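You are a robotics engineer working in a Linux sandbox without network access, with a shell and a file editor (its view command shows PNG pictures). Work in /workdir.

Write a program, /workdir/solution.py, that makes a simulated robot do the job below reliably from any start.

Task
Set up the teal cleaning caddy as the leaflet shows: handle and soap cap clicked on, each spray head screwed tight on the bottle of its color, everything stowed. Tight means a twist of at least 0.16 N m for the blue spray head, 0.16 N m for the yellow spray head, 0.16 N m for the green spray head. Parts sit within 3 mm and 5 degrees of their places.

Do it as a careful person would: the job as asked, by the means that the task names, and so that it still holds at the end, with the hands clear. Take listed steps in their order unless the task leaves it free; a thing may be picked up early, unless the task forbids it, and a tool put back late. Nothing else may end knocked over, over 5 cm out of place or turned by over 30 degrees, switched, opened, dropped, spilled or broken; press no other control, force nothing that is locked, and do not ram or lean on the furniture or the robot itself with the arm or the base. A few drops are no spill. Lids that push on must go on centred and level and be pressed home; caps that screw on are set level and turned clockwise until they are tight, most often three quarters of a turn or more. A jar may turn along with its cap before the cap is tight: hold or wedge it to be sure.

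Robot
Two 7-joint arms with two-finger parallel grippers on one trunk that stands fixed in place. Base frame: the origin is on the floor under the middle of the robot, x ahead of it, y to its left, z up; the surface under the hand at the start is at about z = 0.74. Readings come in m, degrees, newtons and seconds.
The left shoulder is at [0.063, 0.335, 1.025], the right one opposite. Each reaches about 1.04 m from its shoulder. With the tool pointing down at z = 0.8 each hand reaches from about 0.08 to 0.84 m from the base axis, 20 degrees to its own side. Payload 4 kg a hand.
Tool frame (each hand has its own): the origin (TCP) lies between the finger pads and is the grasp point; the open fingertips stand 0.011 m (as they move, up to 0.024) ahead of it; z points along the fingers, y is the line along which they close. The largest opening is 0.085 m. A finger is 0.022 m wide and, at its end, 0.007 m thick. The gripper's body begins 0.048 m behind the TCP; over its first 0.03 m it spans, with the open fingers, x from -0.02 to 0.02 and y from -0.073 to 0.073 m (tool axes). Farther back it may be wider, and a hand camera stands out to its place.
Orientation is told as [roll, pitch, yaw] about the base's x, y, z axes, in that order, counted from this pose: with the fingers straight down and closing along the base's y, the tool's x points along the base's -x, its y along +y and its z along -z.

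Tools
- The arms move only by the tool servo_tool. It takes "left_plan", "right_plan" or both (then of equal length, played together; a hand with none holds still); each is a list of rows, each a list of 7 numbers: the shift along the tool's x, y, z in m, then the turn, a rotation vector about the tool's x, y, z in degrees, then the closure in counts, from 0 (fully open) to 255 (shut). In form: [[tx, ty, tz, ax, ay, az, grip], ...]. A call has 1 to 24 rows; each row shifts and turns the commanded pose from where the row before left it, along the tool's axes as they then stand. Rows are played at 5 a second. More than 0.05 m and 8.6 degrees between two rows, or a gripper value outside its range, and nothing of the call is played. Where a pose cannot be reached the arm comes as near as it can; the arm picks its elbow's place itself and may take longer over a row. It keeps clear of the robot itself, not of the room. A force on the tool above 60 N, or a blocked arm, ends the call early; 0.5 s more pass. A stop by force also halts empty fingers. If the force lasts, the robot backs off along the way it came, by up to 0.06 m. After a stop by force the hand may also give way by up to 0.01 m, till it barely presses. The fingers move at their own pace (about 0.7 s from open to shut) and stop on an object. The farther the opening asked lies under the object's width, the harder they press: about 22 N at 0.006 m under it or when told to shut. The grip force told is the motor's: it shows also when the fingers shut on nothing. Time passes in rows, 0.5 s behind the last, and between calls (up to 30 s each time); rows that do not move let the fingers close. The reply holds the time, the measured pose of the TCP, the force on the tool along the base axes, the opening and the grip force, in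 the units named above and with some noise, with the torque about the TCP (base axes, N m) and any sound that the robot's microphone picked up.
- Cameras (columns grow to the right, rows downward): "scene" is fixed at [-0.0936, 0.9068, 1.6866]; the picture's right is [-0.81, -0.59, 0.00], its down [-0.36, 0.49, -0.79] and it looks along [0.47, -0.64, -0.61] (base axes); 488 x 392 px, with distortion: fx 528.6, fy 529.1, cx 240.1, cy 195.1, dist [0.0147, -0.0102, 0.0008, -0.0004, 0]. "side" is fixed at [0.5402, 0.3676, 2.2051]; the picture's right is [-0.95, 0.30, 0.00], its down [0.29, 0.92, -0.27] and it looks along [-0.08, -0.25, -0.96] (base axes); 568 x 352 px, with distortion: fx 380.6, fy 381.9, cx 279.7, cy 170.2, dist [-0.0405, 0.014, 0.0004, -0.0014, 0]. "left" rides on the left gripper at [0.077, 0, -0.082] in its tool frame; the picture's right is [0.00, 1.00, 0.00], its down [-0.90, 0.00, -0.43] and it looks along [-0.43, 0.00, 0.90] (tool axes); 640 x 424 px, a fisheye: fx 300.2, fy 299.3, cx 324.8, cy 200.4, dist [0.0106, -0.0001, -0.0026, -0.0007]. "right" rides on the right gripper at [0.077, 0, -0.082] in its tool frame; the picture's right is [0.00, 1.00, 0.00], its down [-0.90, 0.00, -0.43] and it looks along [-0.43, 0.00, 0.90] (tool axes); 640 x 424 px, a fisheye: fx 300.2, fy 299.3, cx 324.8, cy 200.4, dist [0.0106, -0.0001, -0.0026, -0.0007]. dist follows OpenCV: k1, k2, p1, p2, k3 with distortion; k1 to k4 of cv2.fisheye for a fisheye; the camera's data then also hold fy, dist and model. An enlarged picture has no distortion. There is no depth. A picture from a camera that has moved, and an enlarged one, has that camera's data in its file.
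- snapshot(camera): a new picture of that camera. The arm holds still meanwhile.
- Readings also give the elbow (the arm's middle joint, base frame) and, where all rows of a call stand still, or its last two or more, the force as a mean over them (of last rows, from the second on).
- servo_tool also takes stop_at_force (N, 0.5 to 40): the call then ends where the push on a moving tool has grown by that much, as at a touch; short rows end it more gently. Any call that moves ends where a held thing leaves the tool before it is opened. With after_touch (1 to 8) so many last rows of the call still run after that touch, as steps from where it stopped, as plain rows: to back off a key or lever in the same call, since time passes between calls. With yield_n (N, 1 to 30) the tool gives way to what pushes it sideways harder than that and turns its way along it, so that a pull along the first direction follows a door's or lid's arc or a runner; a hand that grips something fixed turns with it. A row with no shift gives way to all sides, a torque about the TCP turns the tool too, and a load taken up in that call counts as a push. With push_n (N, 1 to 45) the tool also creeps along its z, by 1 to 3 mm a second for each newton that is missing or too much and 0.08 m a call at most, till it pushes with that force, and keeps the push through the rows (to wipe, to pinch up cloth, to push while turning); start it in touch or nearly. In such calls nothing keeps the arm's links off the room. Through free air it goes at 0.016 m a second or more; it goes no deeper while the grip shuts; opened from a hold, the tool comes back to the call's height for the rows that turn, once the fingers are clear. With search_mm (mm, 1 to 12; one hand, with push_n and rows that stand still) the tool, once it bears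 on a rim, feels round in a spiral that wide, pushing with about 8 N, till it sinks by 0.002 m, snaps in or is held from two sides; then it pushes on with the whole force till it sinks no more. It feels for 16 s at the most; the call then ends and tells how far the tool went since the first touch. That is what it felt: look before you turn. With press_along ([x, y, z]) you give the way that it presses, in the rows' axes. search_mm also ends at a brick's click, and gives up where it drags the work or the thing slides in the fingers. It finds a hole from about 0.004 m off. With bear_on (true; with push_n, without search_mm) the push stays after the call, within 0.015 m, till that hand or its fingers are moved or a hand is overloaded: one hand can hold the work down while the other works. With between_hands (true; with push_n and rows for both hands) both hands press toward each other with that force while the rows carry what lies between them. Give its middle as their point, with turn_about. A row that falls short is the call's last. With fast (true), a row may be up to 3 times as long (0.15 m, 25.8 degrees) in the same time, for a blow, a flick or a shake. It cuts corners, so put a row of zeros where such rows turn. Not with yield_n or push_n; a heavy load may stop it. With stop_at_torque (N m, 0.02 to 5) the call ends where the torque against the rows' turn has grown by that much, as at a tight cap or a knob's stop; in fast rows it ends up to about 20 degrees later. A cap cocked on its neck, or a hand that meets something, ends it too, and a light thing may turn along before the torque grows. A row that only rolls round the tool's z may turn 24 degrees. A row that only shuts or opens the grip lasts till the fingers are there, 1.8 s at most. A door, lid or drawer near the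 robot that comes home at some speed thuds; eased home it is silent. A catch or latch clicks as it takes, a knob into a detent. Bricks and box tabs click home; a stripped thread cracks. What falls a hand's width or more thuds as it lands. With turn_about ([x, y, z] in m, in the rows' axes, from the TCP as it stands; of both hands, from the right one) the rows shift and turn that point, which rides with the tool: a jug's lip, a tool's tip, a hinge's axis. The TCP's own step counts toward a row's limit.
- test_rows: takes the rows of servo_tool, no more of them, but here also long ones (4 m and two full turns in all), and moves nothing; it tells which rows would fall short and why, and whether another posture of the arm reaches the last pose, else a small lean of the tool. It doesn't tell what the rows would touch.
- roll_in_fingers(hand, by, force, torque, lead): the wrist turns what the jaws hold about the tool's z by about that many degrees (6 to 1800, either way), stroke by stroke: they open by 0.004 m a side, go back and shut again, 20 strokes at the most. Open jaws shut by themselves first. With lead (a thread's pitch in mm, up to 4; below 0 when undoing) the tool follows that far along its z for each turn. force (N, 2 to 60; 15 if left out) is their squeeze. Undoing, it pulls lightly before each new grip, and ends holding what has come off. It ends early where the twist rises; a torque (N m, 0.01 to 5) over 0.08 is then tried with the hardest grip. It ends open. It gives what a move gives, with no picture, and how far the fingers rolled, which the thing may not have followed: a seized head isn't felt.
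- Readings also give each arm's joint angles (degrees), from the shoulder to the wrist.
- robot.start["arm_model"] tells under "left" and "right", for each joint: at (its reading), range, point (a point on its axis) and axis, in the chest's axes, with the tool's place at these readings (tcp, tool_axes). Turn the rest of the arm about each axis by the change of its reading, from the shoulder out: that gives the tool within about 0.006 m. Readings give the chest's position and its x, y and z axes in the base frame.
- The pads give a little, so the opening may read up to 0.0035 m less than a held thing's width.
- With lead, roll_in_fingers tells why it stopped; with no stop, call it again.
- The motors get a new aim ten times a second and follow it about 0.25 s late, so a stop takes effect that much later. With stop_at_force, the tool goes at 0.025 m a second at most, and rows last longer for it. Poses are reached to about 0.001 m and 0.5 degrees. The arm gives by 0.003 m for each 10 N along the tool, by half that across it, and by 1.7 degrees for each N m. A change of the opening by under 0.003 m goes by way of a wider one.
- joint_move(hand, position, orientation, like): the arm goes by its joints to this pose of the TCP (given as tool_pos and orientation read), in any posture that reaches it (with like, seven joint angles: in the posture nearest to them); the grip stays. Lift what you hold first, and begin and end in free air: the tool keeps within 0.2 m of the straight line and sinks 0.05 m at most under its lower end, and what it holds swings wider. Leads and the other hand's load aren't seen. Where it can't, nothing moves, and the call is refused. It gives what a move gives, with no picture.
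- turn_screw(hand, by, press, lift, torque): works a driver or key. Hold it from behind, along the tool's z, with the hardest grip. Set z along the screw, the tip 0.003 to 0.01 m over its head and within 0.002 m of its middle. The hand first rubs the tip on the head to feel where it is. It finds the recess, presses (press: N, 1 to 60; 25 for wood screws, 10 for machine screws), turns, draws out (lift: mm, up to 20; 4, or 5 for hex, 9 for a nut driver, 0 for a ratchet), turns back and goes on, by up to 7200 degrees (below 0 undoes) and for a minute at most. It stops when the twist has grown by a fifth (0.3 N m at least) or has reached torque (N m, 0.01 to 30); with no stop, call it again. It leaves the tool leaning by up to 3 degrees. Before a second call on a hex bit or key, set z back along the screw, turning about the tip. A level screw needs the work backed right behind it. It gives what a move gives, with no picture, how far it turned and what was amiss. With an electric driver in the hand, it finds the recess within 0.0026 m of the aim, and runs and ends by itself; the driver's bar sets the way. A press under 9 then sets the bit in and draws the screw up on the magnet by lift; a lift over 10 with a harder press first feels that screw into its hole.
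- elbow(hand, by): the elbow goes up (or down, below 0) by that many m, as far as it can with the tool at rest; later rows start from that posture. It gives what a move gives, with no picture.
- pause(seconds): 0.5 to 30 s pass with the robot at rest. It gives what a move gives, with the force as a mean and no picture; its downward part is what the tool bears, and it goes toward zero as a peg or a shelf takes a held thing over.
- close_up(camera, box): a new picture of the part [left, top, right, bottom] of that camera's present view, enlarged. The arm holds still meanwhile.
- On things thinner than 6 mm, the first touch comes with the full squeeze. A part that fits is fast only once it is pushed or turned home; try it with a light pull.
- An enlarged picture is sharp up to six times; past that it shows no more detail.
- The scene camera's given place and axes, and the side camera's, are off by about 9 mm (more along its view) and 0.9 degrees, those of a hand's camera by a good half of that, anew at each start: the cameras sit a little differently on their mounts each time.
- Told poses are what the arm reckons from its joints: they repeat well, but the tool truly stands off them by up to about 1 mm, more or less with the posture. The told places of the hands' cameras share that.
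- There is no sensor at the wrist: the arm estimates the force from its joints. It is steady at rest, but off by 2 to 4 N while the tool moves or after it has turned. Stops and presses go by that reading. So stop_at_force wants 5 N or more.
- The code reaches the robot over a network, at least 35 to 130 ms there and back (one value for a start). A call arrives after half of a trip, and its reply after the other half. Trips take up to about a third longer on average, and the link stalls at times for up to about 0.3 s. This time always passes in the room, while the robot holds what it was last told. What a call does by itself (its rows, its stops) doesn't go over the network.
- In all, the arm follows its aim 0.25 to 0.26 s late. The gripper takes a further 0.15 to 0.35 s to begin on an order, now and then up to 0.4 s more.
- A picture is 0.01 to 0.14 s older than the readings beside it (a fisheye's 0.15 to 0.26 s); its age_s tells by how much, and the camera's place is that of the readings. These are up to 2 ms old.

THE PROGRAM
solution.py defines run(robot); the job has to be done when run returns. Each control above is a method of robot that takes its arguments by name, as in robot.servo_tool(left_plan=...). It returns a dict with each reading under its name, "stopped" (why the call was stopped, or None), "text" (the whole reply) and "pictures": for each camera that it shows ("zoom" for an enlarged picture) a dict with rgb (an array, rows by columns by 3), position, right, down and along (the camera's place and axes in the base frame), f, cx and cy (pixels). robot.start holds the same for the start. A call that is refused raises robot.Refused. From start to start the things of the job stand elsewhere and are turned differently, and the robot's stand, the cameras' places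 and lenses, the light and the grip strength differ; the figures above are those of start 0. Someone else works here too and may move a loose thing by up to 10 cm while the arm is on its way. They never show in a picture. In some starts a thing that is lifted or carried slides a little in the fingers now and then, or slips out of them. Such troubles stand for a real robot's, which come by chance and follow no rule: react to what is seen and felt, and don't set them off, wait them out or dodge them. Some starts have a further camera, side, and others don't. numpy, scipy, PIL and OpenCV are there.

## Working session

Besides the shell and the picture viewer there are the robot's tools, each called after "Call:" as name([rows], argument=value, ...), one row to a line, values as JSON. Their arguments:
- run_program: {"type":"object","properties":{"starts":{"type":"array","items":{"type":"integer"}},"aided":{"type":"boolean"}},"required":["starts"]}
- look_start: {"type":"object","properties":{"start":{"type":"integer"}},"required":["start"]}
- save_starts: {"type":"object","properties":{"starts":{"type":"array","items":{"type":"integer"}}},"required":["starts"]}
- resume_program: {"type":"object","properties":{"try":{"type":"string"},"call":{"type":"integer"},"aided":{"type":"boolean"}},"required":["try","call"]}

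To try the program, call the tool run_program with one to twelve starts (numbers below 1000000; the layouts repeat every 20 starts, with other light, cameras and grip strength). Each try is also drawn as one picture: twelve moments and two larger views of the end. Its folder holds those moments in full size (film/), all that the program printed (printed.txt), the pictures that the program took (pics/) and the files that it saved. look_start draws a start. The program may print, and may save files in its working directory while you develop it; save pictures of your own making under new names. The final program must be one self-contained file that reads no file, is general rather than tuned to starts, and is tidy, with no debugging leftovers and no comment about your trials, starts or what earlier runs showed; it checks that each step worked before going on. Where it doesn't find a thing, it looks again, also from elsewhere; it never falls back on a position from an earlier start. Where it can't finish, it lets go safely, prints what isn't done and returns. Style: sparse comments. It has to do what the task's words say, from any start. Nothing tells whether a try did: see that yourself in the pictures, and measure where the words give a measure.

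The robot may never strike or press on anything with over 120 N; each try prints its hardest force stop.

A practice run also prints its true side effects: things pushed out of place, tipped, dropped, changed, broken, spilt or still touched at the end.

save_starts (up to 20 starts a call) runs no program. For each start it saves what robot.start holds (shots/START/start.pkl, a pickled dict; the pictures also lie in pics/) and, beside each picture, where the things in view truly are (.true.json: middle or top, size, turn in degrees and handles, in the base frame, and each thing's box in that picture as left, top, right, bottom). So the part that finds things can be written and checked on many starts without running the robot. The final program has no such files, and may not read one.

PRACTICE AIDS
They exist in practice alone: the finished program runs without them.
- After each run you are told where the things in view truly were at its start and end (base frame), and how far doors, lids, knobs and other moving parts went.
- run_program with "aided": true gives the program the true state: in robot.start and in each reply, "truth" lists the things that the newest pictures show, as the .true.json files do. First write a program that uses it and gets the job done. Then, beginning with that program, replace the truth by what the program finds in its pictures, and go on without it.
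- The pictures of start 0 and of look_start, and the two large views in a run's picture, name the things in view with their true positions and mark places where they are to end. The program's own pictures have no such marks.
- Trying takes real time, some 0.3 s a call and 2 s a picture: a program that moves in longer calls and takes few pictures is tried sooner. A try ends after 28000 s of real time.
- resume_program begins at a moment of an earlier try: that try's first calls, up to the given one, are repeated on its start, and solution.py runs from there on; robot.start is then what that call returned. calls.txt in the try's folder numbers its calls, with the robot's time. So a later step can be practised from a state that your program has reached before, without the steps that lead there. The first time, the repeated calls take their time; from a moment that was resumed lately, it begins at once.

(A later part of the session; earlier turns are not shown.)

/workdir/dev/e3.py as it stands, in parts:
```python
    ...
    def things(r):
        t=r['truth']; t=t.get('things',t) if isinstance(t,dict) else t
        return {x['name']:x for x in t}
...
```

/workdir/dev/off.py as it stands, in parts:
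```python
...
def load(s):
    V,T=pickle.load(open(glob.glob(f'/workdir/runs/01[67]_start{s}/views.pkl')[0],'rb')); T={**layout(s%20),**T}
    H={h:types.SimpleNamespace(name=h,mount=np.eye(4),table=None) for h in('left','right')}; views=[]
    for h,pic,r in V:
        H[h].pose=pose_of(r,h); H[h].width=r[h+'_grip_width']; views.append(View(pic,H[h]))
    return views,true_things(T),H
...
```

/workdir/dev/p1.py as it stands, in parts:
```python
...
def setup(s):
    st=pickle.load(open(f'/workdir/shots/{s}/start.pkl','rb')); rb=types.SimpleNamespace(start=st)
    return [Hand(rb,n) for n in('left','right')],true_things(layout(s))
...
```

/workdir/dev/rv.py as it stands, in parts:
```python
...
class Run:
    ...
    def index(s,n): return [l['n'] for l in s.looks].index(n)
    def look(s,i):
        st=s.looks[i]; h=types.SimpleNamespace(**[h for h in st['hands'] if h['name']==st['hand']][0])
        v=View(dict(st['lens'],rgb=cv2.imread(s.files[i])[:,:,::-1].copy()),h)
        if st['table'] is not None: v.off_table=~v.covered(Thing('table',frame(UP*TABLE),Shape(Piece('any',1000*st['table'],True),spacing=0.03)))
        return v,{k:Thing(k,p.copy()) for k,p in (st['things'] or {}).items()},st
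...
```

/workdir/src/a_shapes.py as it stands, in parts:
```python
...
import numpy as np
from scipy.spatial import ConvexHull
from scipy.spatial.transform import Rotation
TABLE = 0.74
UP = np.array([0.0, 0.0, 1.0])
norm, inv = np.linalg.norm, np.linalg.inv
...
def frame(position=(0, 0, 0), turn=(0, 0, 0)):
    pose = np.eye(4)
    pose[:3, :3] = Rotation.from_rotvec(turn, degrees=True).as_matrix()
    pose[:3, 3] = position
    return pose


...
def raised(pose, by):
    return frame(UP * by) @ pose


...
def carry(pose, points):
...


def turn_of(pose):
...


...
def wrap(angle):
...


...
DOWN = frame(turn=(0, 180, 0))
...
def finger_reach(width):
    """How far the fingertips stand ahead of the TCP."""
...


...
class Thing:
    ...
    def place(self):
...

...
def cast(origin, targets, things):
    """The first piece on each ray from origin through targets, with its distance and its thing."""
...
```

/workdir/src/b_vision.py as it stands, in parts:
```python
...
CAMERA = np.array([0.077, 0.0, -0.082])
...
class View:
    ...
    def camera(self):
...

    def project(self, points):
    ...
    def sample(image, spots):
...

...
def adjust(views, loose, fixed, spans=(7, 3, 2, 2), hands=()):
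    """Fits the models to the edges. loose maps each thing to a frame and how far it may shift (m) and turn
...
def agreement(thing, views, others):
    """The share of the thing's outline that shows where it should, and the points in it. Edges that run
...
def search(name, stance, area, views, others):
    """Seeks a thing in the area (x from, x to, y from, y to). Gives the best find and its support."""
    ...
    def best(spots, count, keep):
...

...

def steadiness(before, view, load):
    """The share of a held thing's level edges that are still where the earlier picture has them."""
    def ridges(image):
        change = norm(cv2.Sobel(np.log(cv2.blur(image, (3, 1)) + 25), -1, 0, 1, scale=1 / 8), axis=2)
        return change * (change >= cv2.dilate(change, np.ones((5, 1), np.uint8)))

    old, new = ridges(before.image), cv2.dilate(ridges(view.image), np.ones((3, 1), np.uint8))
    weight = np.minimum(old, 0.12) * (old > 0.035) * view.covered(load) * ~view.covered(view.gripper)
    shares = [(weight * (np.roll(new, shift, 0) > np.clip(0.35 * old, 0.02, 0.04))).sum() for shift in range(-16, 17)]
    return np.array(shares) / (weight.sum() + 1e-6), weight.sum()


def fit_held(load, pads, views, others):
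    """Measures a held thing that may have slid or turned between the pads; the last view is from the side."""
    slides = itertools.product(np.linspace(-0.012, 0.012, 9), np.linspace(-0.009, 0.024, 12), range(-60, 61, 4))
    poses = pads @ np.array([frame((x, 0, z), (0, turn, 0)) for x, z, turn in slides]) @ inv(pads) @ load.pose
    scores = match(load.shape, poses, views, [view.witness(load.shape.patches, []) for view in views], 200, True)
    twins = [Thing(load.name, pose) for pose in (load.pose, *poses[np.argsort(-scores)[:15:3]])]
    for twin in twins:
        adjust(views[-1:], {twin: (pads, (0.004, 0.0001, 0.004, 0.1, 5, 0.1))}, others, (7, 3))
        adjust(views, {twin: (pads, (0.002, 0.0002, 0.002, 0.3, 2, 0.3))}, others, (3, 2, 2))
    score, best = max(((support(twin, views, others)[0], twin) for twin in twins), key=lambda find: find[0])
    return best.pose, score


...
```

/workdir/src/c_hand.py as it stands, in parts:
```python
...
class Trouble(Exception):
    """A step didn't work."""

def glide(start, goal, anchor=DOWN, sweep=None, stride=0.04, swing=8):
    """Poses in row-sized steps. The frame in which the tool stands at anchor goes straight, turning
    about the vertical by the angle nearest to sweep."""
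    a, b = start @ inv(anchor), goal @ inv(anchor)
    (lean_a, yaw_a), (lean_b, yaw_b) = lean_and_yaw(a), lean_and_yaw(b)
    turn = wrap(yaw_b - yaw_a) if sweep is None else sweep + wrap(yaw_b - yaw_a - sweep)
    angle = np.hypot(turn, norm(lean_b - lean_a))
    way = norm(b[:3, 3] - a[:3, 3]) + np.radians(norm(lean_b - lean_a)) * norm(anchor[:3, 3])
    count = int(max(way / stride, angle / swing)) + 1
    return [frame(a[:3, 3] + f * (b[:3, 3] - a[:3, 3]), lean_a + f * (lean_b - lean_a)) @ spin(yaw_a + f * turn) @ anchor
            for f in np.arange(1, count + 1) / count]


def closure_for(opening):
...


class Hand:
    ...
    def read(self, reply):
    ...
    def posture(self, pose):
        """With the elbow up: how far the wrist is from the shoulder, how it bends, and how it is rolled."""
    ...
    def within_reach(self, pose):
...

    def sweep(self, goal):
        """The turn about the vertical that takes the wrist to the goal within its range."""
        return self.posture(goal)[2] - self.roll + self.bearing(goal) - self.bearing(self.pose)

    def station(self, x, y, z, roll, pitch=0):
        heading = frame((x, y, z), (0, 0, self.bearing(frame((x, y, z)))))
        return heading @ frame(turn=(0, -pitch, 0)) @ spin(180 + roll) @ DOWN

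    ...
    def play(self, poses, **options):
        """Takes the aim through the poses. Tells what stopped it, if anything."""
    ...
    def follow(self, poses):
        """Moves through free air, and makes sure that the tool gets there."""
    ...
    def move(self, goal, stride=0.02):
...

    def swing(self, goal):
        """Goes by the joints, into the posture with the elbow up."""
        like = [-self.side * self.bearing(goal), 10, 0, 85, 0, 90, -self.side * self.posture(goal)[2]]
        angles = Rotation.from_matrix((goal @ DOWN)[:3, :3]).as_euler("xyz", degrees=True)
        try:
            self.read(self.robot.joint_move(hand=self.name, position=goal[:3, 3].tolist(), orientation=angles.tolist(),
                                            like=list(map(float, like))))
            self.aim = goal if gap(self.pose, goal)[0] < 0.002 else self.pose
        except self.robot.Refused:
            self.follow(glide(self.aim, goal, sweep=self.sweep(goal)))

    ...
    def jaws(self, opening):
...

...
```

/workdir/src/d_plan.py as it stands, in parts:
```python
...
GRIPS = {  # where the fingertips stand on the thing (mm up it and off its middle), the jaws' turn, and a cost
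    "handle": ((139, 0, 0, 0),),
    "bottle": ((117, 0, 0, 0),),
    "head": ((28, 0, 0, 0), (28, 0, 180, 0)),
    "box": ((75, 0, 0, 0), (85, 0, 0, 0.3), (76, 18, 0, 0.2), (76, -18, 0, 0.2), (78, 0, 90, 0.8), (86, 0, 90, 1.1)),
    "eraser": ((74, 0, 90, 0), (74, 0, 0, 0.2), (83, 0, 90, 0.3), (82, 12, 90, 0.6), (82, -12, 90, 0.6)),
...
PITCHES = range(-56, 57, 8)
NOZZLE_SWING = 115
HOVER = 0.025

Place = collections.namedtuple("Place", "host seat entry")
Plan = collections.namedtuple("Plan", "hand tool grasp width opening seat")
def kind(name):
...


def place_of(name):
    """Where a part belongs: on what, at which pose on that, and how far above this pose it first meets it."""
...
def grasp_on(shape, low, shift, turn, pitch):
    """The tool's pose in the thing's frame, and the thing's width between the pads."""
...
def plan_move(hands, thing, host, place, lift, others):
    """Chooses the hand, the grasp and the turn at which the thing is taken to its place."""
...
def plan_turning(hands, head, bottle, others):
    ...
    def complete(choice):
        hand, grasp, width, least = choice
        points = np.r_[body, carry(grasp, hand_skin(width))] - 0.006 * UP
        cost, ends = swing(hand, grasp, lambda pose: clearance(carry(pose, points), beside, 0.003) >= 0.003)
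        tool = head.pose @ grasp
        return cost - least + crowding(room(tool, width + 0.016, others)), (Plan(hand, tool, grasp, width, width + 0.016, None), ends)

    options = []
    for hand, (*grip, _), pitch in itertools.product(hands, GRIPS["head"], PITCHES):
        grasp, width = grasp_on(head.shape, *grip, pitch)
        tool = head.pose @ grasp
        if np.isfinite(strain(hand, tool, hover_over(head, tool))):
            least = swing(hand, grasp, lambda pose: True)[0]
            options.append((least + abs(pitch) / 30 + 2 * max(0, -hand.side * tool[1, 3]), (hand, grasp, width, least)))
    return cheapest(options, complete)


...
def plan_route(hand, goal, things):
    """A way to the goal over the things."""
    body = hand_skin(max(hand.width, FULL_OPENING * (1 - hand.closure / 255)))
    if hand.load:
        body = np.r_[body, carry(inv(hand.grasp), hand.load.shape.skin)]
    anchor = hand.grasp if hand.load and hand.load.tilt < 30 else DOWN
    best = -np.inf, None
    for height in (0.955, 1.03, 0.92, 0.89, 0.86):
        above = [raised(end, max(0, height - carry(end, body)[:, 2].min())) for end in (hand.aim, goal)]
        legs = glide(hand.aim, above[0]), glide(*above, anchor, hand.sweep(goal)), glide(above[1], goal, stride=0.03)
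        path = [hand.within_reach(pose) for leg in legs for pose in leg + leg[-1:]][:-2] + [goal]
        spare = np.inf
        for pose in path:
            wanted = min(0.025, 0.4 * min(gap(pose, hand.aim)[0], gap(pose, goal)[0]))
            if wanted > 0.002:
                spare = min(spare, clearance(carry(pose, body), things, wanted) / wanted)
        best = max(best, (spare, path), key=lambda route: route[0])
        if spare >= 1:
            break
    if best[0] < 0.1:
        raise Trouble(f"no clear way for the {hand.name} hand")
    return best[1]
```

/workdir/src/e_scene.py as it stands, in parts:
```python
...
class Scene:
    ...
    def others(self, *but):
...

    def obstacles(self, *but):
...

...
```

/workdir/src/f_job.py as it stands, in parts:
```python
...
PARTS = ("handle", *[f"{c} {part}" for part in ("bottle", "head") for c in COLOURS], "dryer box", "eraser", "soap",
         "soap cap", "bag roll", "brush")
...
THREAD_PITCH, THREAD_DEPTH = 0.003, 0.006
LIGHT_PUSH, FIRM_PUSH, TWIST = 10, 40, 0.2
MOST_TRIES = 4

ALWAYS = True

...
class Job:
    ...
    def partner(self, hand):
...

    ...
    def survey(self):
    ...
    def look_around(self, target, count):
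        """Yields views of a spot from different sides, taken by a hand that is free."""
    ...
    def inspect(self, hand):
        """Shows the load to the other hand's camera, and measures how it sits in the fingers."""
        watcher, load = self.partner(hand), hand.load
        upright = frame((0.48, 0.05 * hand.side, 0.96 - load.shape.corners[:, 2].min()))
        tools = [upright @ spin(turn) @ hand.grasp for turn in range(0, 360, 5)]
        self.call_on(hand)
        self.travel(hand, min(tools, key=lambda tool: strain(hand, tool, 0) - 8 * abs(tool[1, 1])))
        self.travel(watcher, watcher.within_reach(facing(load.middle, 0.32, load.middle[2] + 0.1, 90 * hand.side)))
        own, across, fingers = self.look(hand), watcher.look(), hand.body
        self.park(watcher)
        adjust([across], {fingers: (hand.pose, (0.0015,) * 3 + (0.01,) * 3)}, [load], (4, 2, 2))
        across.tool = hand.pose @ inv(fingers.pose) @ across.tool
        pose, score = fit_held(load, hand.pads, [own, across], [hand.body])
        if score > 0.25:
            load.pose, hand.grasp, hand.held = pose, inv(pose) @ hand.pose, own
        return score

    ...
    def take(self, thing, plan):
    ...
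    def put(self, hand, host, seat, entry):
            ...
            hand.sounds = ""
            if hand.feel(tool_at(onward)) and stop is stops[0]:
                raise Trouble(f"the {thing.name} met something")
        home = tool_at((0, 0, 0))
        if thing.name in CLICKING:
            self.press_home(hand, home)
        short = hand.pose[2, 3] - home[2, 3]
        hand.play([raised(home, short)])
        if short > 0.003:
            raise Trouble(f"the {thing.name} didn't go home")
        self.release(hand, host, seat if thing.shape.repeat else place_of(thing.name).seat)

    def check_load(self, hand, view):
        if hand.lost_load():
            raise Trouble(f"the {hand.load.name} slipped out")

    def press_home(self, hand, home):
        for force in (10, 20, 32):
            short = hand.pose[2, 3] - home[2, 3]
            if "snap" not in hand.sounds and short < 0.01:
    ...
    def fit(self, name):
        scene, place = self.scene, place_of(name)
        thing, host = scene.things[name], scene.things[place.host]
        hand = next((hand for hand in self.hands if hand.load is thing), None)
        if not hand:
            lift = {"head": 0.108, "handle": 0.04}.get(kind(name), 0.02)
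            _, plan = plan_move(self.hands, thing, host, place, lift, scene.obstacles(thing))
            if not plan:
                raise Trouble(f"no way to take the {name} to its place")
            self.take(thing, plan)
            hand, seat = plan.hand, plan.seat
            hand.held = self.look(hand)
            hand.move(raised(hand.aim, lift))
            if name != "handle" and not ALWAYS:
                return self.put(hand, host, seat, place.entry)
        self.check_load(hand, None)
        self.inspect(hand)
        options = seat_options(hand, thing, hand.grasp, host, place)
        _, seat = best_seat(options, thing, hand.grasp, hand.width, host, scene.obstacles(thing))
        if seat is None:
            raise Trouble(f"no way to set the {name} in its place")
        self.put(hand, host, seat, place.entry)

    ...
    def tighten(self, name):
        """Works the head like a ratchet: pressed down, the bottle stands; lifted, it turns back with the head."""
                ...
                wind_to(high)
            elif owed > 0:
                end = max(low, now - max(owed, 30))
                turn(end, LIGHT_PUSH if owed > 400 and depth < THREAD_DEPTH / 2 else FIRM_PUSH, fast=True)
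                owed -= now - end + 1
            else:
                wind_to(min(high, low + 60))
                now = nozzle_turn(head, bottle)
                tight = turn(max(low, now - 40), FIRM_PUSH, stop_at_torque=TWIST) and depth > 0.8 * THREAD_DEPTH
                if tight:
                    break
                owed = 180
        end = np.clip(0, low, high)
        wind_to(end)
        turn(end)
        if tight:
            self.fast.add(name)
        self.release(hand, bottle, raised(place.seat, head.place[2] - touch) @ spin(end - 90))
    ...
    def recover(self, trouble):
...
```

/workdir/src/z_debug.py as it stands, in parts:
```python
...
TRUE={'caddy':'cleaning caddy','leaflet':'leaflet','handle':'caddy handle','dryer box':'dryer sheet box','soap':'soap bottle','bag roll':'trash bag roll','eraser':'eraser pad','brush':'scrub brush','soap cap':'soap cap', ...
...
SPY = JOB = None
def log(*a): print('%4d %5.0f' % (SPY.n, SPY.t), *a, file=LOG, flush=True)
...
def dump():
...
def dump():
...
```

View /workdir/dev/t.png

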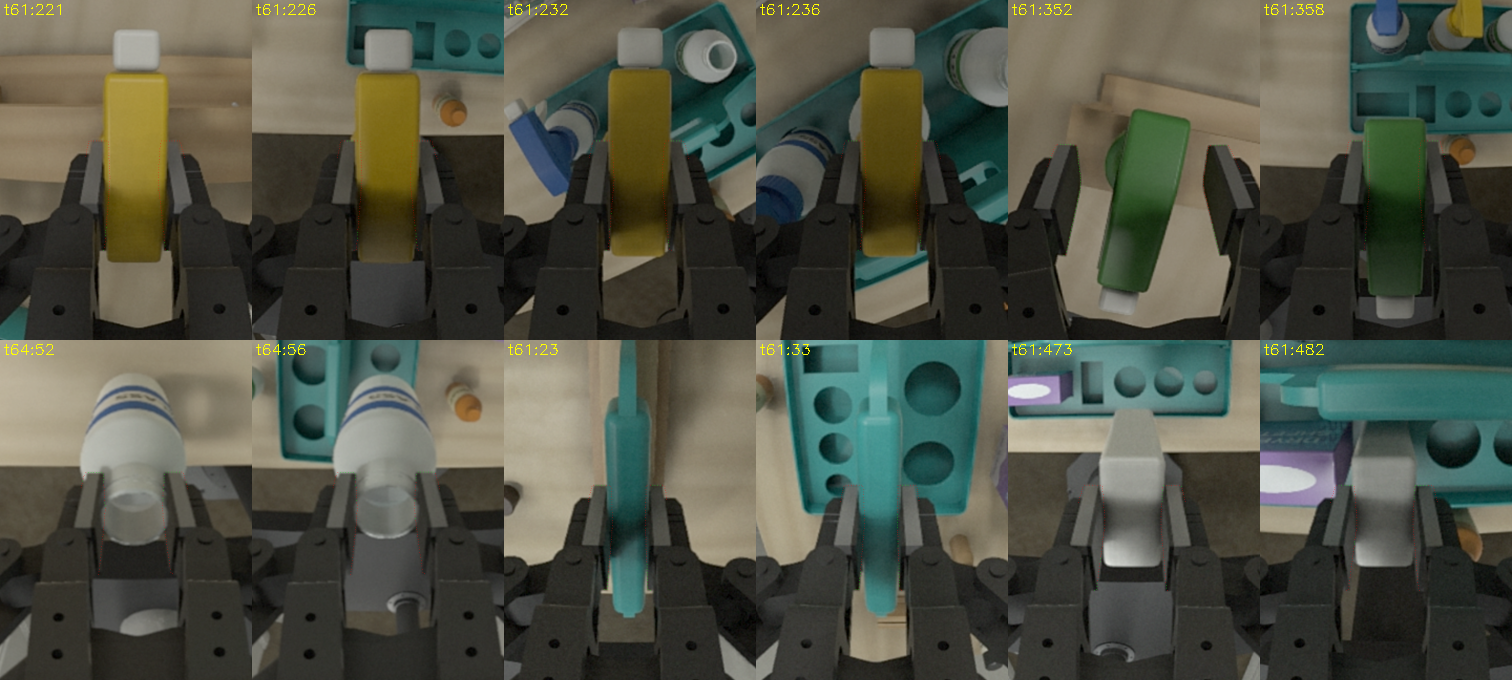

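```bash
cd /workdir; export OMP_NUM_THREADS=1 OPENBLAS_NUM_THREADS=1; python3 - <<'E'
s=open('src/b_vision.py').read()
a=s.index('def steadiness('); b=s.index('def fit_held(')
s=s[:a]+'''def slide_shows(before, view, load, others):
    """How strongly the edges that cross a held thing's middle differ from those in the earlier picture."""
    eye = view.camera[:3, 3]
    angles = np.arange(-16, 63, 0.1)
    rays = np.array([(-np.sin(np.radians(a)), 0, np.cos(np.radians(a))) for a in angles]) @ view.tool[:3, :3].T
    middle = eye + 0.12 * rays + view.tool[:3, 1] * ((view.tool[:3, 3] - eye) @ view.tool[:3, 1])
    _, pieces, owners = cast(eye, middle, [load, view.gripper, *others])
    own = (owners == load) & np.array([p is not None and p.colour != "any" for p in pieces])
    shown = (maximum_filter1d(own, 13) & ~maximum_filter1d((owners != load) & (owners != None) & (cast(eye, middle, [load])[0] < np.inf), 13))
    spots = view.project(middle)[:, None] + np.arange(-5, 6)[:, None] * (1, 0)
    profiles = [norm(gaussian_filter1d(np.log(v.sample(v.image, spots) + 25).mean(1), 1.5, 0, 1), axis=1) * 2 for v in (before, view)]
    peaks = [p * (p >= maximum_filter1d(p, 9)) for p in profiles]
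    return peaks, shown


'''+s[b:]
open('src/b_vision.py','w').write(s)
s=open('src/a_shapes.py').read()
s=s.replace("from scipy.spatial import ConvexHull","from scipy.ndimage import gaussian_filter1d, maximum_filter1d\nfrom scipy.spatial import ConvexHull")
open('src/a_shapes.py','w').write(s)
E
cd dev; cat > q5.py <<'E'
from rv import *
out=[]
for name in sys.argv[1:]:
    R=Run(name); ref={}
    for i,st in enumerate(R.looks):
        h=[h for h in st['hands'] if h['name']==st['hand']][0]
        if not h['load']: ref.pop(st['hand'],None); continue
        v,T,st=R.look(i); t=T[h['load']]; tr=st['truth'].get(TRUE[t.name]); c=carry(inv(v.tool),np.array(tr['centre'])) if tr else None
        if st['hand'] in ref and c is not None:
            v0,c0=ref[st['hand']]; d=1000*norm(c-c0)
            out.append((kind(t.name),d,name[-2:],st['n'],*slide_shows(v0,v,t,[x for x in T.values() if x is not t])))
            if d<2.2: continue
        ref[st['hand']]=(v,c)
pickle.dump(out,open('q5.pkl','wb'))
E
python3 q5.py 025_start61 025_start63 025_start64 025_start65; cat > q6.py <<'E'
import pickle,numpy as np
from scipy.ndimage import maximum_filter1d as mf
out=pickle.load(open('q5.pkl','rb')); res={}
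for k,d,r,n,(a,b),shown in out:
    gone=(a*shown*(mf(b,7)<0.2*a)*(mf(b,7)<0.025)).max(); inner=~mf(~shown,21)
    new=(b*inner*(mf(a,7)<0.25*b)).max()
    res.setdefault((k,bool(d>2.2)),[]).append((gone,new,d,r,n))
for k in sorted(res):
    f=lambda x:'%.0f/%.0f(d%.1f %s@%d)'%(1000*x[0],1000*x[1],*x[2:])
    r=res[k]; print(k,len(r),*map(f,r if k[1] else sorted(r,key=lambda x:-x[0])[:3]+sorted(r,key=lambda x:-x[1])[:2]))
E
python3 q6.py
```

```text
('bottle', False) 35 556/77(d1.0 61@63) 556/81(d0.6 61@67) 540/9(d0.7 65@134) 272/128(d0.6 64@69) 556/81(d0.6 61@67)
('bottle', True) 1 495/340(d3.9 64@56)
('box', False) 9 139/113(d0.4 61@454) 95/87(d0.7 63@377) 64/116(d0.5 61@450) 56/209(d0.3 65@389) 56/209(d0.9 65@385)
('brush', False) 9 101/105(d0.2 65@573) 101/77(d0.7 65@577) 83/158(d0.2 61@621) 51/269(d1.0 63@532) 83/174(d0.6 61@625)
('cap', False) 9 399/60(d0.8 61@557) 81/124(d0.7 63@470) 81/14(d0.9 63@478) 67/230(d0.4 61@544) 81/124(d0.7 63@470)
('eraser', False) 9 127/49(d0.6 65@422) 114/79(d0.8 63@413) 60/105(d1.1 61@473) 60/105(d1.1 61@473) 60/96(d0.7 61@478)
('handle', False) 12 227/102(d0.9 64@26) 105/91(d1.0 61@33) 105/88(d0.2 61@37) 97/145(d0.6 63@28) 87/110(d0.5 65@27)
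('head', False) 36 469/117(d1.0 63@161) 285/329(d0.8 61@358) 262/99(d0.9 63@234) 285/329(d0.8 61@358) 158/182(d1.7 61@270)
('head', True) 4 362/361(d5.1 61@232) 64/29(d2.2 61@281) 293/403(d4.0 61@363) 615/447(d3.9 63@301)
('roll', False) 9 242/13(d1.1 65@532) 100/93(d0.9 61@582) 48/48(d0.8 61@589) 19/225(d0.7 63@503) 14/152(d0.4 63@512)
('soap', False) 9 447/39(d0.7 63@441) 131/57(d0.8 61@518) 131/185(d0.6 61@522) 131/185(d0.6 61@522) 75/168(d1.1 61@511)
```

```bash
cd /workdir/dev; export OMP_NUM_THREADS=1 OPENBLAS_NUM_THREADS=1; cat > q7.py <<'E'
from rv import *
np.set_printoptions(precision=1,suppress=True,linewidth=200); out={}; rng=np.random.default_rng(0)
def drop(v,t,O,w):
    """best slide along the fingers, by the level edges"""
    pads=v.tool@frame(UP*(finger_reach(w)-.008)); best=[]
    for z,turn in [(0,0),(.004,0),(.004,4),(.004,-4),(.008,0)]:
        tw=Thing(t.name,pads@frame((0,0,z),(0,turn,0))@inv(pads)@t.pose); adjust([v],{tw:(pads,(.0007,.0003,.002,.3,2,.3))},O,(4,2,2))
        best.append((agreement(tw,[v],O)[0],tw))
    s0,t0=best[0]; s1,t1=max(best,key=lambda b:b[0]); c=carry(inv(t.pose),pads[:3,3])
    return s0,s1,1000*norm(carry(t0.pose,c)-pads[:3,3]),1000*norm(carry(t1.pose,c)-pads[:3,3]),turn_of(inv(pads)@t1.pose@inv(t.pose)@pads)[1]
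for name in sys.argv[1:]:
    R=Run(name)
    for i,st in enumerate(R.looks):
        h=[h for h in st['hands'] if h['name']==st['hand']][0]
        if not h['load']: continue
        v,T,st=R.look(i); t=T[h['load']]; tr=st['truth'].get(TRUE[t.name])
        if not tr or v.tool[2,3]>1.03 and 'head' not in t.name: continue
        d=1000*norm(t.middle-tr['centre']); O=[x for x in T.values() if x is not t]
        if d<2.6 and i%2: continue
        out.setdefault((kind(t.name),bool(d>2.6)),[]).append((*drop(v,t,O,h['width']),d,name[-2:],st['n']))
for k in sorted(out):
    r=sorted(out[k],key=lambda x:-x[3]); print(k,len(r),' '.join('[%.2f %.2f mv%.1f/%.1f t%.0f d%.1f %s@%d]'%x for x in r[:(7 if k[1] else 3)]))
E
python3 q7.py 025_start61 025_start63 025_start64 025_start65
```

```text
('bottle', False) 24 [0.41 0.46 mv0.2/4.5 t-3 d0.5 63@60] [0.63 0.64 mv0.5/2.0 t0 d1.5 64@100] [0.57 0.57 mv0.4/1.2 t-0 d1.6 61@139]
('box', False) 2 [0.75 0.75 mv0.6/0.6 t-0 d1.1 61@450] [0.68 0.68 mv0.3/0.3 t0 d0.9 63@373]
('box', True) 2 [0.65 0.65 mv1.7/1.7 t0 d3.6 65@389] [0.62 0.62 mv1.6/1.6 t0 d2.8 65@385]
('brush', False) 5 [0.29 0.31 mv0.2/3.6 t-5 d0.9 65@577] [0.26 0.26 mv0.3/0.3 t-0 d0.6 63@537] [0.29 0.29 mv0.3/0.3 t0 d0.9 61@625]
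('cap', False) 6 [0.27 0.27 mv0.2/0.2 t0 d0.4 63@478] [0.22 0.22 mv0.2/0.2 t-0 d0.6 61@538] [0.24 0.24 mv0.1/0.1 t-0 d1.0 63@470]
('eraser', False) 3 [0.33 0.33 mv0.2/2.0 t-4 d0.8 61@478] [0.69 0.69 mv1.1/1.1 t-0 d0.5 63@408] [0.60 0.60 mv0.3/0.3 t0 d0.4 65@418]
('handle', False) 7 [0.40 0.41 mv0.2/3.0 t-4 d2.2 65@23] [0.58 0.58 mv0.4/0.4 t-0 d2.1 64@35] [0.56 0.56 mv0.2/0.2 t-0 d0.9 61@37]
('handle', True) 1 [0.52 0.52 mv0.4/0.4 t-0 d2.6 63@41]
('head', False) 23 [0.44 0.44 mv2.7/2.7 t1 d1.0 61@358] [0.41 0.59 mv0.1/1.9 t-1 d1.0 61@172] [0.37 0.37 mv1.1/1.1 t0 d0.7 61@281]
('head', True) 7 [0.46 0.48 mv1.7/2.8 t-4 d4.8 61@232] [0.44 0.46 mv1.7/2.8 t-4 d4.6 61@236] [0.29 0.46 mv1.1/2.3 t-4 d3.9 63@310] [0.34 0.50 mv1.2/2.2 t-4 d3.6 63@301] [0.37 0.49 mv1.3/1.8 t5 d4.3 61@370] [0.29 0.51 mv0.8/1.7 t5 d4.6 61@363] [0.43 0.43 mv1.4/1.4 t-0 d3.6 61@248]
('roll', False) 5 [0.30 0.30 mv0.6/0.6 t-0 d0.8 63@508] [0.56 0.56 mv0.4/0.4 t0 d0.5 65@546] [0.53 0.53 mv0.3/0.3 t-0 d0.6 61@575]
('soap', False) 4 [0.18 0.18 mv0.3/2.5 t-6 d1.2 61@522] [0.49 0.49 mv0.3/0.3 t-0 d0.1 63@441] [0.25 0.25 mv0.2/0.2 t-0 d0.6 61@503]
```

```bash
cd /workdir
awk '$1>=253 && $1<=300' runs/025_start65/log.txt | grep -E "stroke|stopped|plan_turn" | sed -E 's/ +/ /g; s/stroke left \[[^]]*\]//; s/lag.*F/F/; s/stopped: stopped in//' | cut -c1-110 | head -40; grep -h "measure handle" runs/025_start6*/log.txt | sed -E 's/ +/ /g' | cut -c1-110; python3 - <<'E'
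import pickle,json
st=pickle.load(open('/workdir/shots/0/start.pkl','rb')); print(st['arm_model']['left']['range'])
import glob
T=json.load(open(glob.glob('/workdir/shots/0/pics/*side*.true.json')[0])); T=T if isinstance(T,list) else T.get('things',T)
for t in T: print(t['name'],t.get('size'),{k:v for k,v in t.items() if k not in('name','size','centre','box','yaw','tilt','foot_top_z')})
E
```

```text
 254 512 plan_turning yellow head yellow bottle -> (1.062 (left pitch 0 w 19 open 35 roll 133 ~)) 
 264 531  104.7 114.8 0 -> None z 870.0 F [-1. -1.6 -2.4]
 265 535  114.6 -110.2 10 -> None z 867.8 F [-0.6 1.7 8.2]
 266 540  -110.2 114.8 0 -> None z 871.8 F [-1.8 -0.1 -2.4]
 267 545  114.4 -110.2 10 -> None z 866.4 F [-0.6 0.9 8.5]
 268 550  -110.4 114.8 0 -> None z 870.4 F [ 0.1 0.4 -2.2]
 269 555  114.3 -110.2 40 -> None z 862.5 F [-1.2 2.1 29.9]
 270 560  -110.2 114.8 0 -> None z 868.0 F [-3.2 1.4 -1. ]
 271 564  114.3 -48.49 40 -> None z 857.2 F [ 0.1 -1.6 24.1]
 272 566  -48.36 -50.24 0 -> None z 862.2 F [-2.1 -1.8 -4.5]
 273 570  -50.36 -90.36 40 -> None z 856.1 F [ 0.1 1.1 35.4]
 274 575  -90.06 114.8 0 -> None z 861.1 F [0.3 1.8 1.2]
 275 580  114.4 -65.56 40 -> None z 854.3 F [ 0.9 0.9 34.5]
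 276 584  -65.36 114.8 0 -> None z 859.4 F [1.5 0.6 1.5]
 277 588  114.1 -50.24 0 -> None z 859.3 F [1.6 0.2 0.8]
 278 592  -50.56 -90.56 40 -> None z 854.0 F [-2.6 1.3 37.1]
 279 597  -90.66 114.8 0 -> None z 859.5 F [-2.1 -0.3 -0.2]
 280 602  114.1 -65.86 40 -> None z 854.1 F [-3.4 1.7 34.8]
 281 606  -65.96 114.8 0 -> None z 859.4 F [0. 2.4 0.7]
 282 610  114 -50.24 0 -> None z 858.8 F [-1.9 0. -0.9]
 283 614  -50.66 -90.66 40 -> None z 854.0 F [-0.6 0.8 37.2]
 284 619  -90.66 114.8 0 -> None z 858.8 F [-0.5 0.2 0.8]
 285 624  113.9 -66.06 40 -> None z 854.0 F [-0.9 2.2 33. ]
 286 629  -66.36 114.8 0 -> None z 859.3 F [-1. 1.2 0.3]
 287 632  113.9 -50.24 0 -> None z 859.4 F [-0.9 0.3 -0.7]
 288 637  -50.96 -90.96 40 -> None z 854.0 F [-1.6 -0.4 37.4]
 289 641  -91.36 114.8 0 -> None z 859.1 F [ 0.2 2.8 -0.1]
 290 646  113.7 -66.26 40 -> None z 854.0 F [-2.4 2.1 34.6]
 291 651  -66.86 114.8 0 -> None z 859.2 F [0.7 1. 0.2]
 292 654  113.7 -50.24 0 -> None z 858.8 F [ 0.3 0.7 -0.7]
 293 660  row 16 (left hand): the torque grew by the amount asked
 293 660  -50.96 -90.96 40 -> stopped in row 16 (left hand): the torque grew by the amount asked; the commande
 294 662  -77.16 0 0 -> None z 858.1 F [-1.1 -1.8 -1.5]
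 295 664  -0.1558 0 0 -> None z 854.4 F [-1.7 -0.4 0.9]
 17 67 measure handle 0.3 -> (0.5501 196) by [ 0.4 -1.3 -0. ] 0.4 err [ 1.1 -1.2 0.3] yaw 0.3 tilt 0.0/1
 21 72 measure handle 0.3 -> (0.6207 208) by [-0.8 0.1 -0. ] -0.1 err [ 0.3 -1.1 0.3] yaw 0.2 tilt 0.0/1
 43 111 measure handle -> (0.1968 16) by [0. 0. 0.] 0.0 err [-0.4 -0.5 -0.9] yaw 0.3 tilt 0.0/0
 16 66 measure handle 0.3 -> (0.5696 201) by [-0.5 -1.7 -0. ] 0.3 err [ 0.3 -2.1 0.1] yaw 0.8 tilt 0.0/1
 21 72 measure handle 0.3 -> (0.579 210) by [-0. -0. -0.] -0.1 err [ 0.3 -2.1 0.1] yaw 0.7 tilt 0.0/1
 49 116 measure handle -> (0.318 19) by [0. 0. 0.] -0.0 err [-0.2 -0.4 -1.6] yaw 0.1 tilt 0.0/0
 16 66 measure handle 0.3 -> (0.6495 197) by [-0.1 -1.5 -0. ] 0.4 err [ 0.3 -2.2 0.1] yaw 0.6 tilt 0.0/1
 20 71 measure handle 0.3 -> (0.6437 207) by [ 0.1 0.2 -0.1] 0.0 err [ 0.4 -2. 0.1] yaw 0.6 tilt 0.0/1
 41 106 measure handle -> (0.321 18) by [0. 0. 0.] -0.0 err [ 0.4 -1.8 -1.1] yaw 0.1 tilt 0.0/0
 16 66 measure handle 0.3 -> (0.5942 175) by [ 1. -1.3 -0. ] 0.5 err [ 0.3 -1.8 0.3] yaw -0.1 tilt 0.0/1
 20 71 measure handle 0.3 -> (0.5474 176) by [ 1.5 0. -0. ] -0.1 err [ 1.8 -1.8 0.2] yaw -0.2 tilt 0.0/1
 43 111 measure handle -> (0.3453 19) by [0. 0. 0.] 0.0 err [ 0. -0.3 -1. ] yaw 0.2 tilt 0.0/0
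[[-175.0, 175.0], [-126.0, 126.0], [-175.0, 175.0], [2.0, 145.0], [-175.0, 175.0], [-117.0, 117.0], [-175.0, 175.0]]
cleaning caddy [0.27, 0.18, 0.06] {}
blue spray bottle [0.052, 0.052, 0.136] {}
yellow spray bottle [0.052, 0.052, 0.136] {}
green spray bottle [0.052, 0.052, 0.136] {}
dryer sheet box [0.07, 0.03, 0.1] {}
eraser pad [0.024, 0.05, 0.095] {}
soap bottle [0.036, 0.036, 0.102] {}
trash bag roll [0.034, 0.034, 0.095] {}
scrub brush [0.035, 0.035, 0.098] {}
caddy handle [0.262, 0.014, 0.161] {}
blue spray head [0.08, 0.034, 0.161] {}
yellow spray head [0.08, 0.034, 0.161] {}
green spray head [0.08, 0.034, 0.161] {}
soap cap [0.026, 0.026, 0.02] {}
```

```bash
cd /workdir; export OMP_NUM_THREADS=1 OPENBLAS_NUM_THREADS=1; python3 - <<'E'
def edit(path):
    global s,P
    P=path; s=open(path).read()
def swap(start,end,new):
    global s
    a=s.index(start); b=s.index(end,a) if end else len(s); s=s[:a]+new+s[b:]
def sub(a,b):
    global s
    assert a in s,a; s=s.replace(a,b)
def save(): open(P,'w').write(s)
open('dev/ed.py','w').write('''def edit(path):
    global s,P
    P='/workdir/src/'+path; s=open(P).read()
def swap(start,end,new):
    global s
    a=s.index(start); b=s.index(end,a) if end else len(s); s=s[:a]+new+s[b:]; open(P,'w').write(s)
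def sub(a,b):
    global s
    assert a in s,a
    s=s.replace(a,b); open(P,'w').write(s)
''')
E
cd dev; python3 - <<'E'
from ed import *
edit('b_vision.py')
swap('def slide_shows(','def fit_held(','''def has_slid(before, view, load, others):
    """Whether an edge crosses the middle of a held thing where the earlier picture has none."""
    angles = np.radians(np.arange(-16, 63, 0.1))
    middle = carry(view.tool, CAMERA + 0.12 * np.c_[-np.sin(angles), 0 * angles, np.cos(angles)])
    _, pieces, owners = cast(view.camera[:3, 3], middle, [load, view.gripper, *others])
    own = np.array([owner is load and piece.colour != "any" for owner, piece in zip(owners, pieces)])
    spots = view.project(middle)[:, None] + np.arange(-5, 6)[:, None] * (1, 0)
    old, new = (norm(gaussian_filter1d(np.log(v.sample(v.image, spots) + 25).mean(1), 1.5, 0, 1), axis=1)
                for v in (before, view))
    return (~maximum_filter1d(~own, 9) & (new > 0.15) & (maximum_filter1d(old, 7) < 0.25 * new)).any()


''')
edit('c_hand.py')
swap('    def sweep(self','    def station(','''    def glide_round(self, start, goal, anchor=DOWN):
        """Glides the way round that keeps the wrist within its range."""
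        path = glide(start, goal, anchor, swing=4)
        rolls = np.unwrap([self.roll] + [self.posture(self.within_reach(pose))[2] for pose in path], period=360)
        return glide(start, goal, anchor, round((wrap(rolls[-1]) - rolls[-1]) / 360))

''')
sub('def glide(start, goal, anchor=DOWN, sweep=None, stride=0.04, swing=8):','def glide(start, goal, anchor=DOWN, laps=0, stride=0.04, swing=8):')
sub('about the vertical by the angle nearest to sweep."""','about the vertical the short way round, and by so many laps more."""')
sub('turn = wrap(yaw_b - yaw_a) if sweep is None else sweep + wrap(yaw_b - yaw_a - sweep)','turn = wrap(yaw_b - yaw_a) + 360 * laps')
sub('self.follow(glide(self.aim, goal, sweep=self.sweep(goal)))','self.follow(self.glide_round(self.aim, goal))')
edit('d_plan.py')
sub('for height in (0.955, 1.03, 0.92, 0.89, 0.86):','for height in CARRYING if hand.load else (0.955, 1.03, 0.92, 0.89, 0.86):')
sub('glide(*above, anchor, hand.sweep(goal))','hand.glide_round(*above, anchor)')
sub('HOVER = 0.025\n','HOVER = 0.025\nCARRYING = (0.83, 0.865, 0.9, 0.93, 0.96, 1.03)\n')
sub('''    for hand, (*grip, _), pitch in itertools.product(hands, GRIPS["head"], PITCHES):
        grasp, width = grasp_on(head.shape, *grip, pitch)''','''    for hand, turn, pitch in itertools.product(hands, (0, 180), PITCHES):
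        grasp, width = grasp_on(head.shape, 20.5, 0, turn, pitch)  # the fingertips bear on the collar''')
edit('f_job.py')
sub('''                tight = turn(max(low, now - 40), FIRM_PUSH, stop_at_torque=TWIST) and depth > 0.8 * THREAD_DEPTH
''','''                turn(now, FIRM_PUSH)
                tight = turn(max(low, now - 40), FIRM_PUSH, stop_at_torque=TWIST) and depth > 0.8 * THREAD_DEPTH
''')
sub('LIGHT_PUSH, FIRM_PUSH, TWIST = 10, 40, 0.2','LIGHT_PUSH, FIRM_PUSH, TWIST = 10, 40, 0.18')
sub('ALWAYS = True','ALWAYS = False')
sub('''            if name != "handle" and not ALWAYS:
                return self.put(hand, host, seat, place.entry)
''','''            return self.put(hand, host, seat, place.entry)
''')
sub('ALWAYS = False\n\n\n','')
sub('''            raise Trouble(f"the {hand.load.name} slipped out")
''','''            raise Trouble(f"the {hand.load.name} slipped out")
        if view and has_slid(hand.held, view, hand.load, self.scene.others(hand.load)):
            hand.held = view
            raise Trouble(f"the {hand.load.name} has slid")
''')
sub("load.pose, hand.grasp, hand.held = pose, inv(pose) @ hand.pose, own","load.pose, hand.grasp = pose, inv(pose) @ hand.pose")
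sub("        if short > 0.003:","        log('  short %.1f' % (1000 * short))\n        if short > 0.0065:")
E
cat > x2.py <<'E'

import random
def _collect(self):
    self.survey(); sc = self.scene; rnd = random.Random(int(1e5 * sc.things['caddy'].place[0]))
    full = sc.things['caddy'].place[1] > 0.035
    keep = ['handle', 'blue bottle', 'yellow bottle', 'green bottle', 'blue head'] if full else []
    order = keep + [n for n in (PARTS if full else PARTS[::-1]) if n not in keep]
    for name in order:
        if name in keep:
            for k in range(3):
                try:
                    if name not in sc.seats: self.fit(name)
                    if 'head' in name: self.tighten(name)
                    break
                except Trouble as t:
                    try: self.recover(t)
                    except Trouble: break
            continue
        try:
            log('DROPTEST', name)
            thing = sc.things[name]; place = place_of(name); caddy = sc.things['caddy']
            host = Thing(place.host, caddy.pose @ place_of(place.host).seat) if place.host != 'caddy' else caddy
            lift = {"head": 0.108, "handle": 0.04}.get(kind(name), 0.02)
            _, plan = plan_move(self.hands, thing, host, place, lift, sc.obstacles(thing))
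            if not plan: continue
            self.take(thing, plan); hand = plan.hand; hand.move(raised(hand.aim, lift))
            high = rnd.random() < 0.4
            globals()['CARRYING'] = (0.955, 1.03) if high else (0.83, 0.865, 0.9, 0.93, 0.96, 1.03)
            path = plan_route(hand, hand.within_reach(host.pose @ plan.seat @ frame(UP * (place.entry + HOVER)) @ hand.grasp), sc.obstacles(thing) + [self.partner(hand).body])
            k = int(len(path) * rnd.uniform(0.05, 0.75))
            hand.play(path[:k + 1]); hand.closure = closure_for(hand.width + 0.01); hand.play(path[k:k + 5])
            at = thing.middle; log('DROPPED', name, 'high' if high else 'low', 'frac %.2f' % (k / len(path)), 1000 * at, 'lowest', round(1000 * carry(thing.pose, thing.shape.corners)[:, 2].min()))
            hand.load, hand.grasp = None, DOWN; del sc.things[name]; hand.aim = hand.pose
            hand.move(hand.within_reach(raised(hand.pose, 0.07)))
            for v in self.look_around(np.r_[at[:2], TABLE + 0.03], 4): pass
            t = SPY.truth.get(TRUE[name]); log('LANDED', name, 1000 * (np.array(t['centre']) - np.r_[at[:2], TABLE]), 'tilt', t['tilt'])
        except Trouble as t:
            hand = self.busy
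            if hand.load: sc.things.pop(hand.load.name, None)
            hand.load, hand.grasp = None, DOWN; hand.jaws(0.06); hand.aim = hand.pose
            try: hand.move(hand.within_reach(raised(hand.pose, 0.07)))
            except Trouble: pass
Job.run = _collect
E
cd ..; sh build.sh src/z_debug.py dev/x2.py; cd dev; python3 - <<'E'
from p1 import *
hands,T=setup(3); h=hands[0]
for r0,r1 in ((140,-140),(0,100),(-100,140)):
    a,b=h.station(.45,.3,1.0,r0),h.station(.55,-.1,1.0,r1,20); h.roll=r0; p=h.glide_round(a,b); print(r0,r1,len(p),[round(h.posture(x)[2]) for x in p[::5]])
E
```

```text
1686 solution.py
140 -140 40 [133, 99, 64, 30, -5, -40, -76, -111]
0 100 11 [10, 56, 100]
-100 140 26 [-91, -43, 3, 49, 95, 140]
```

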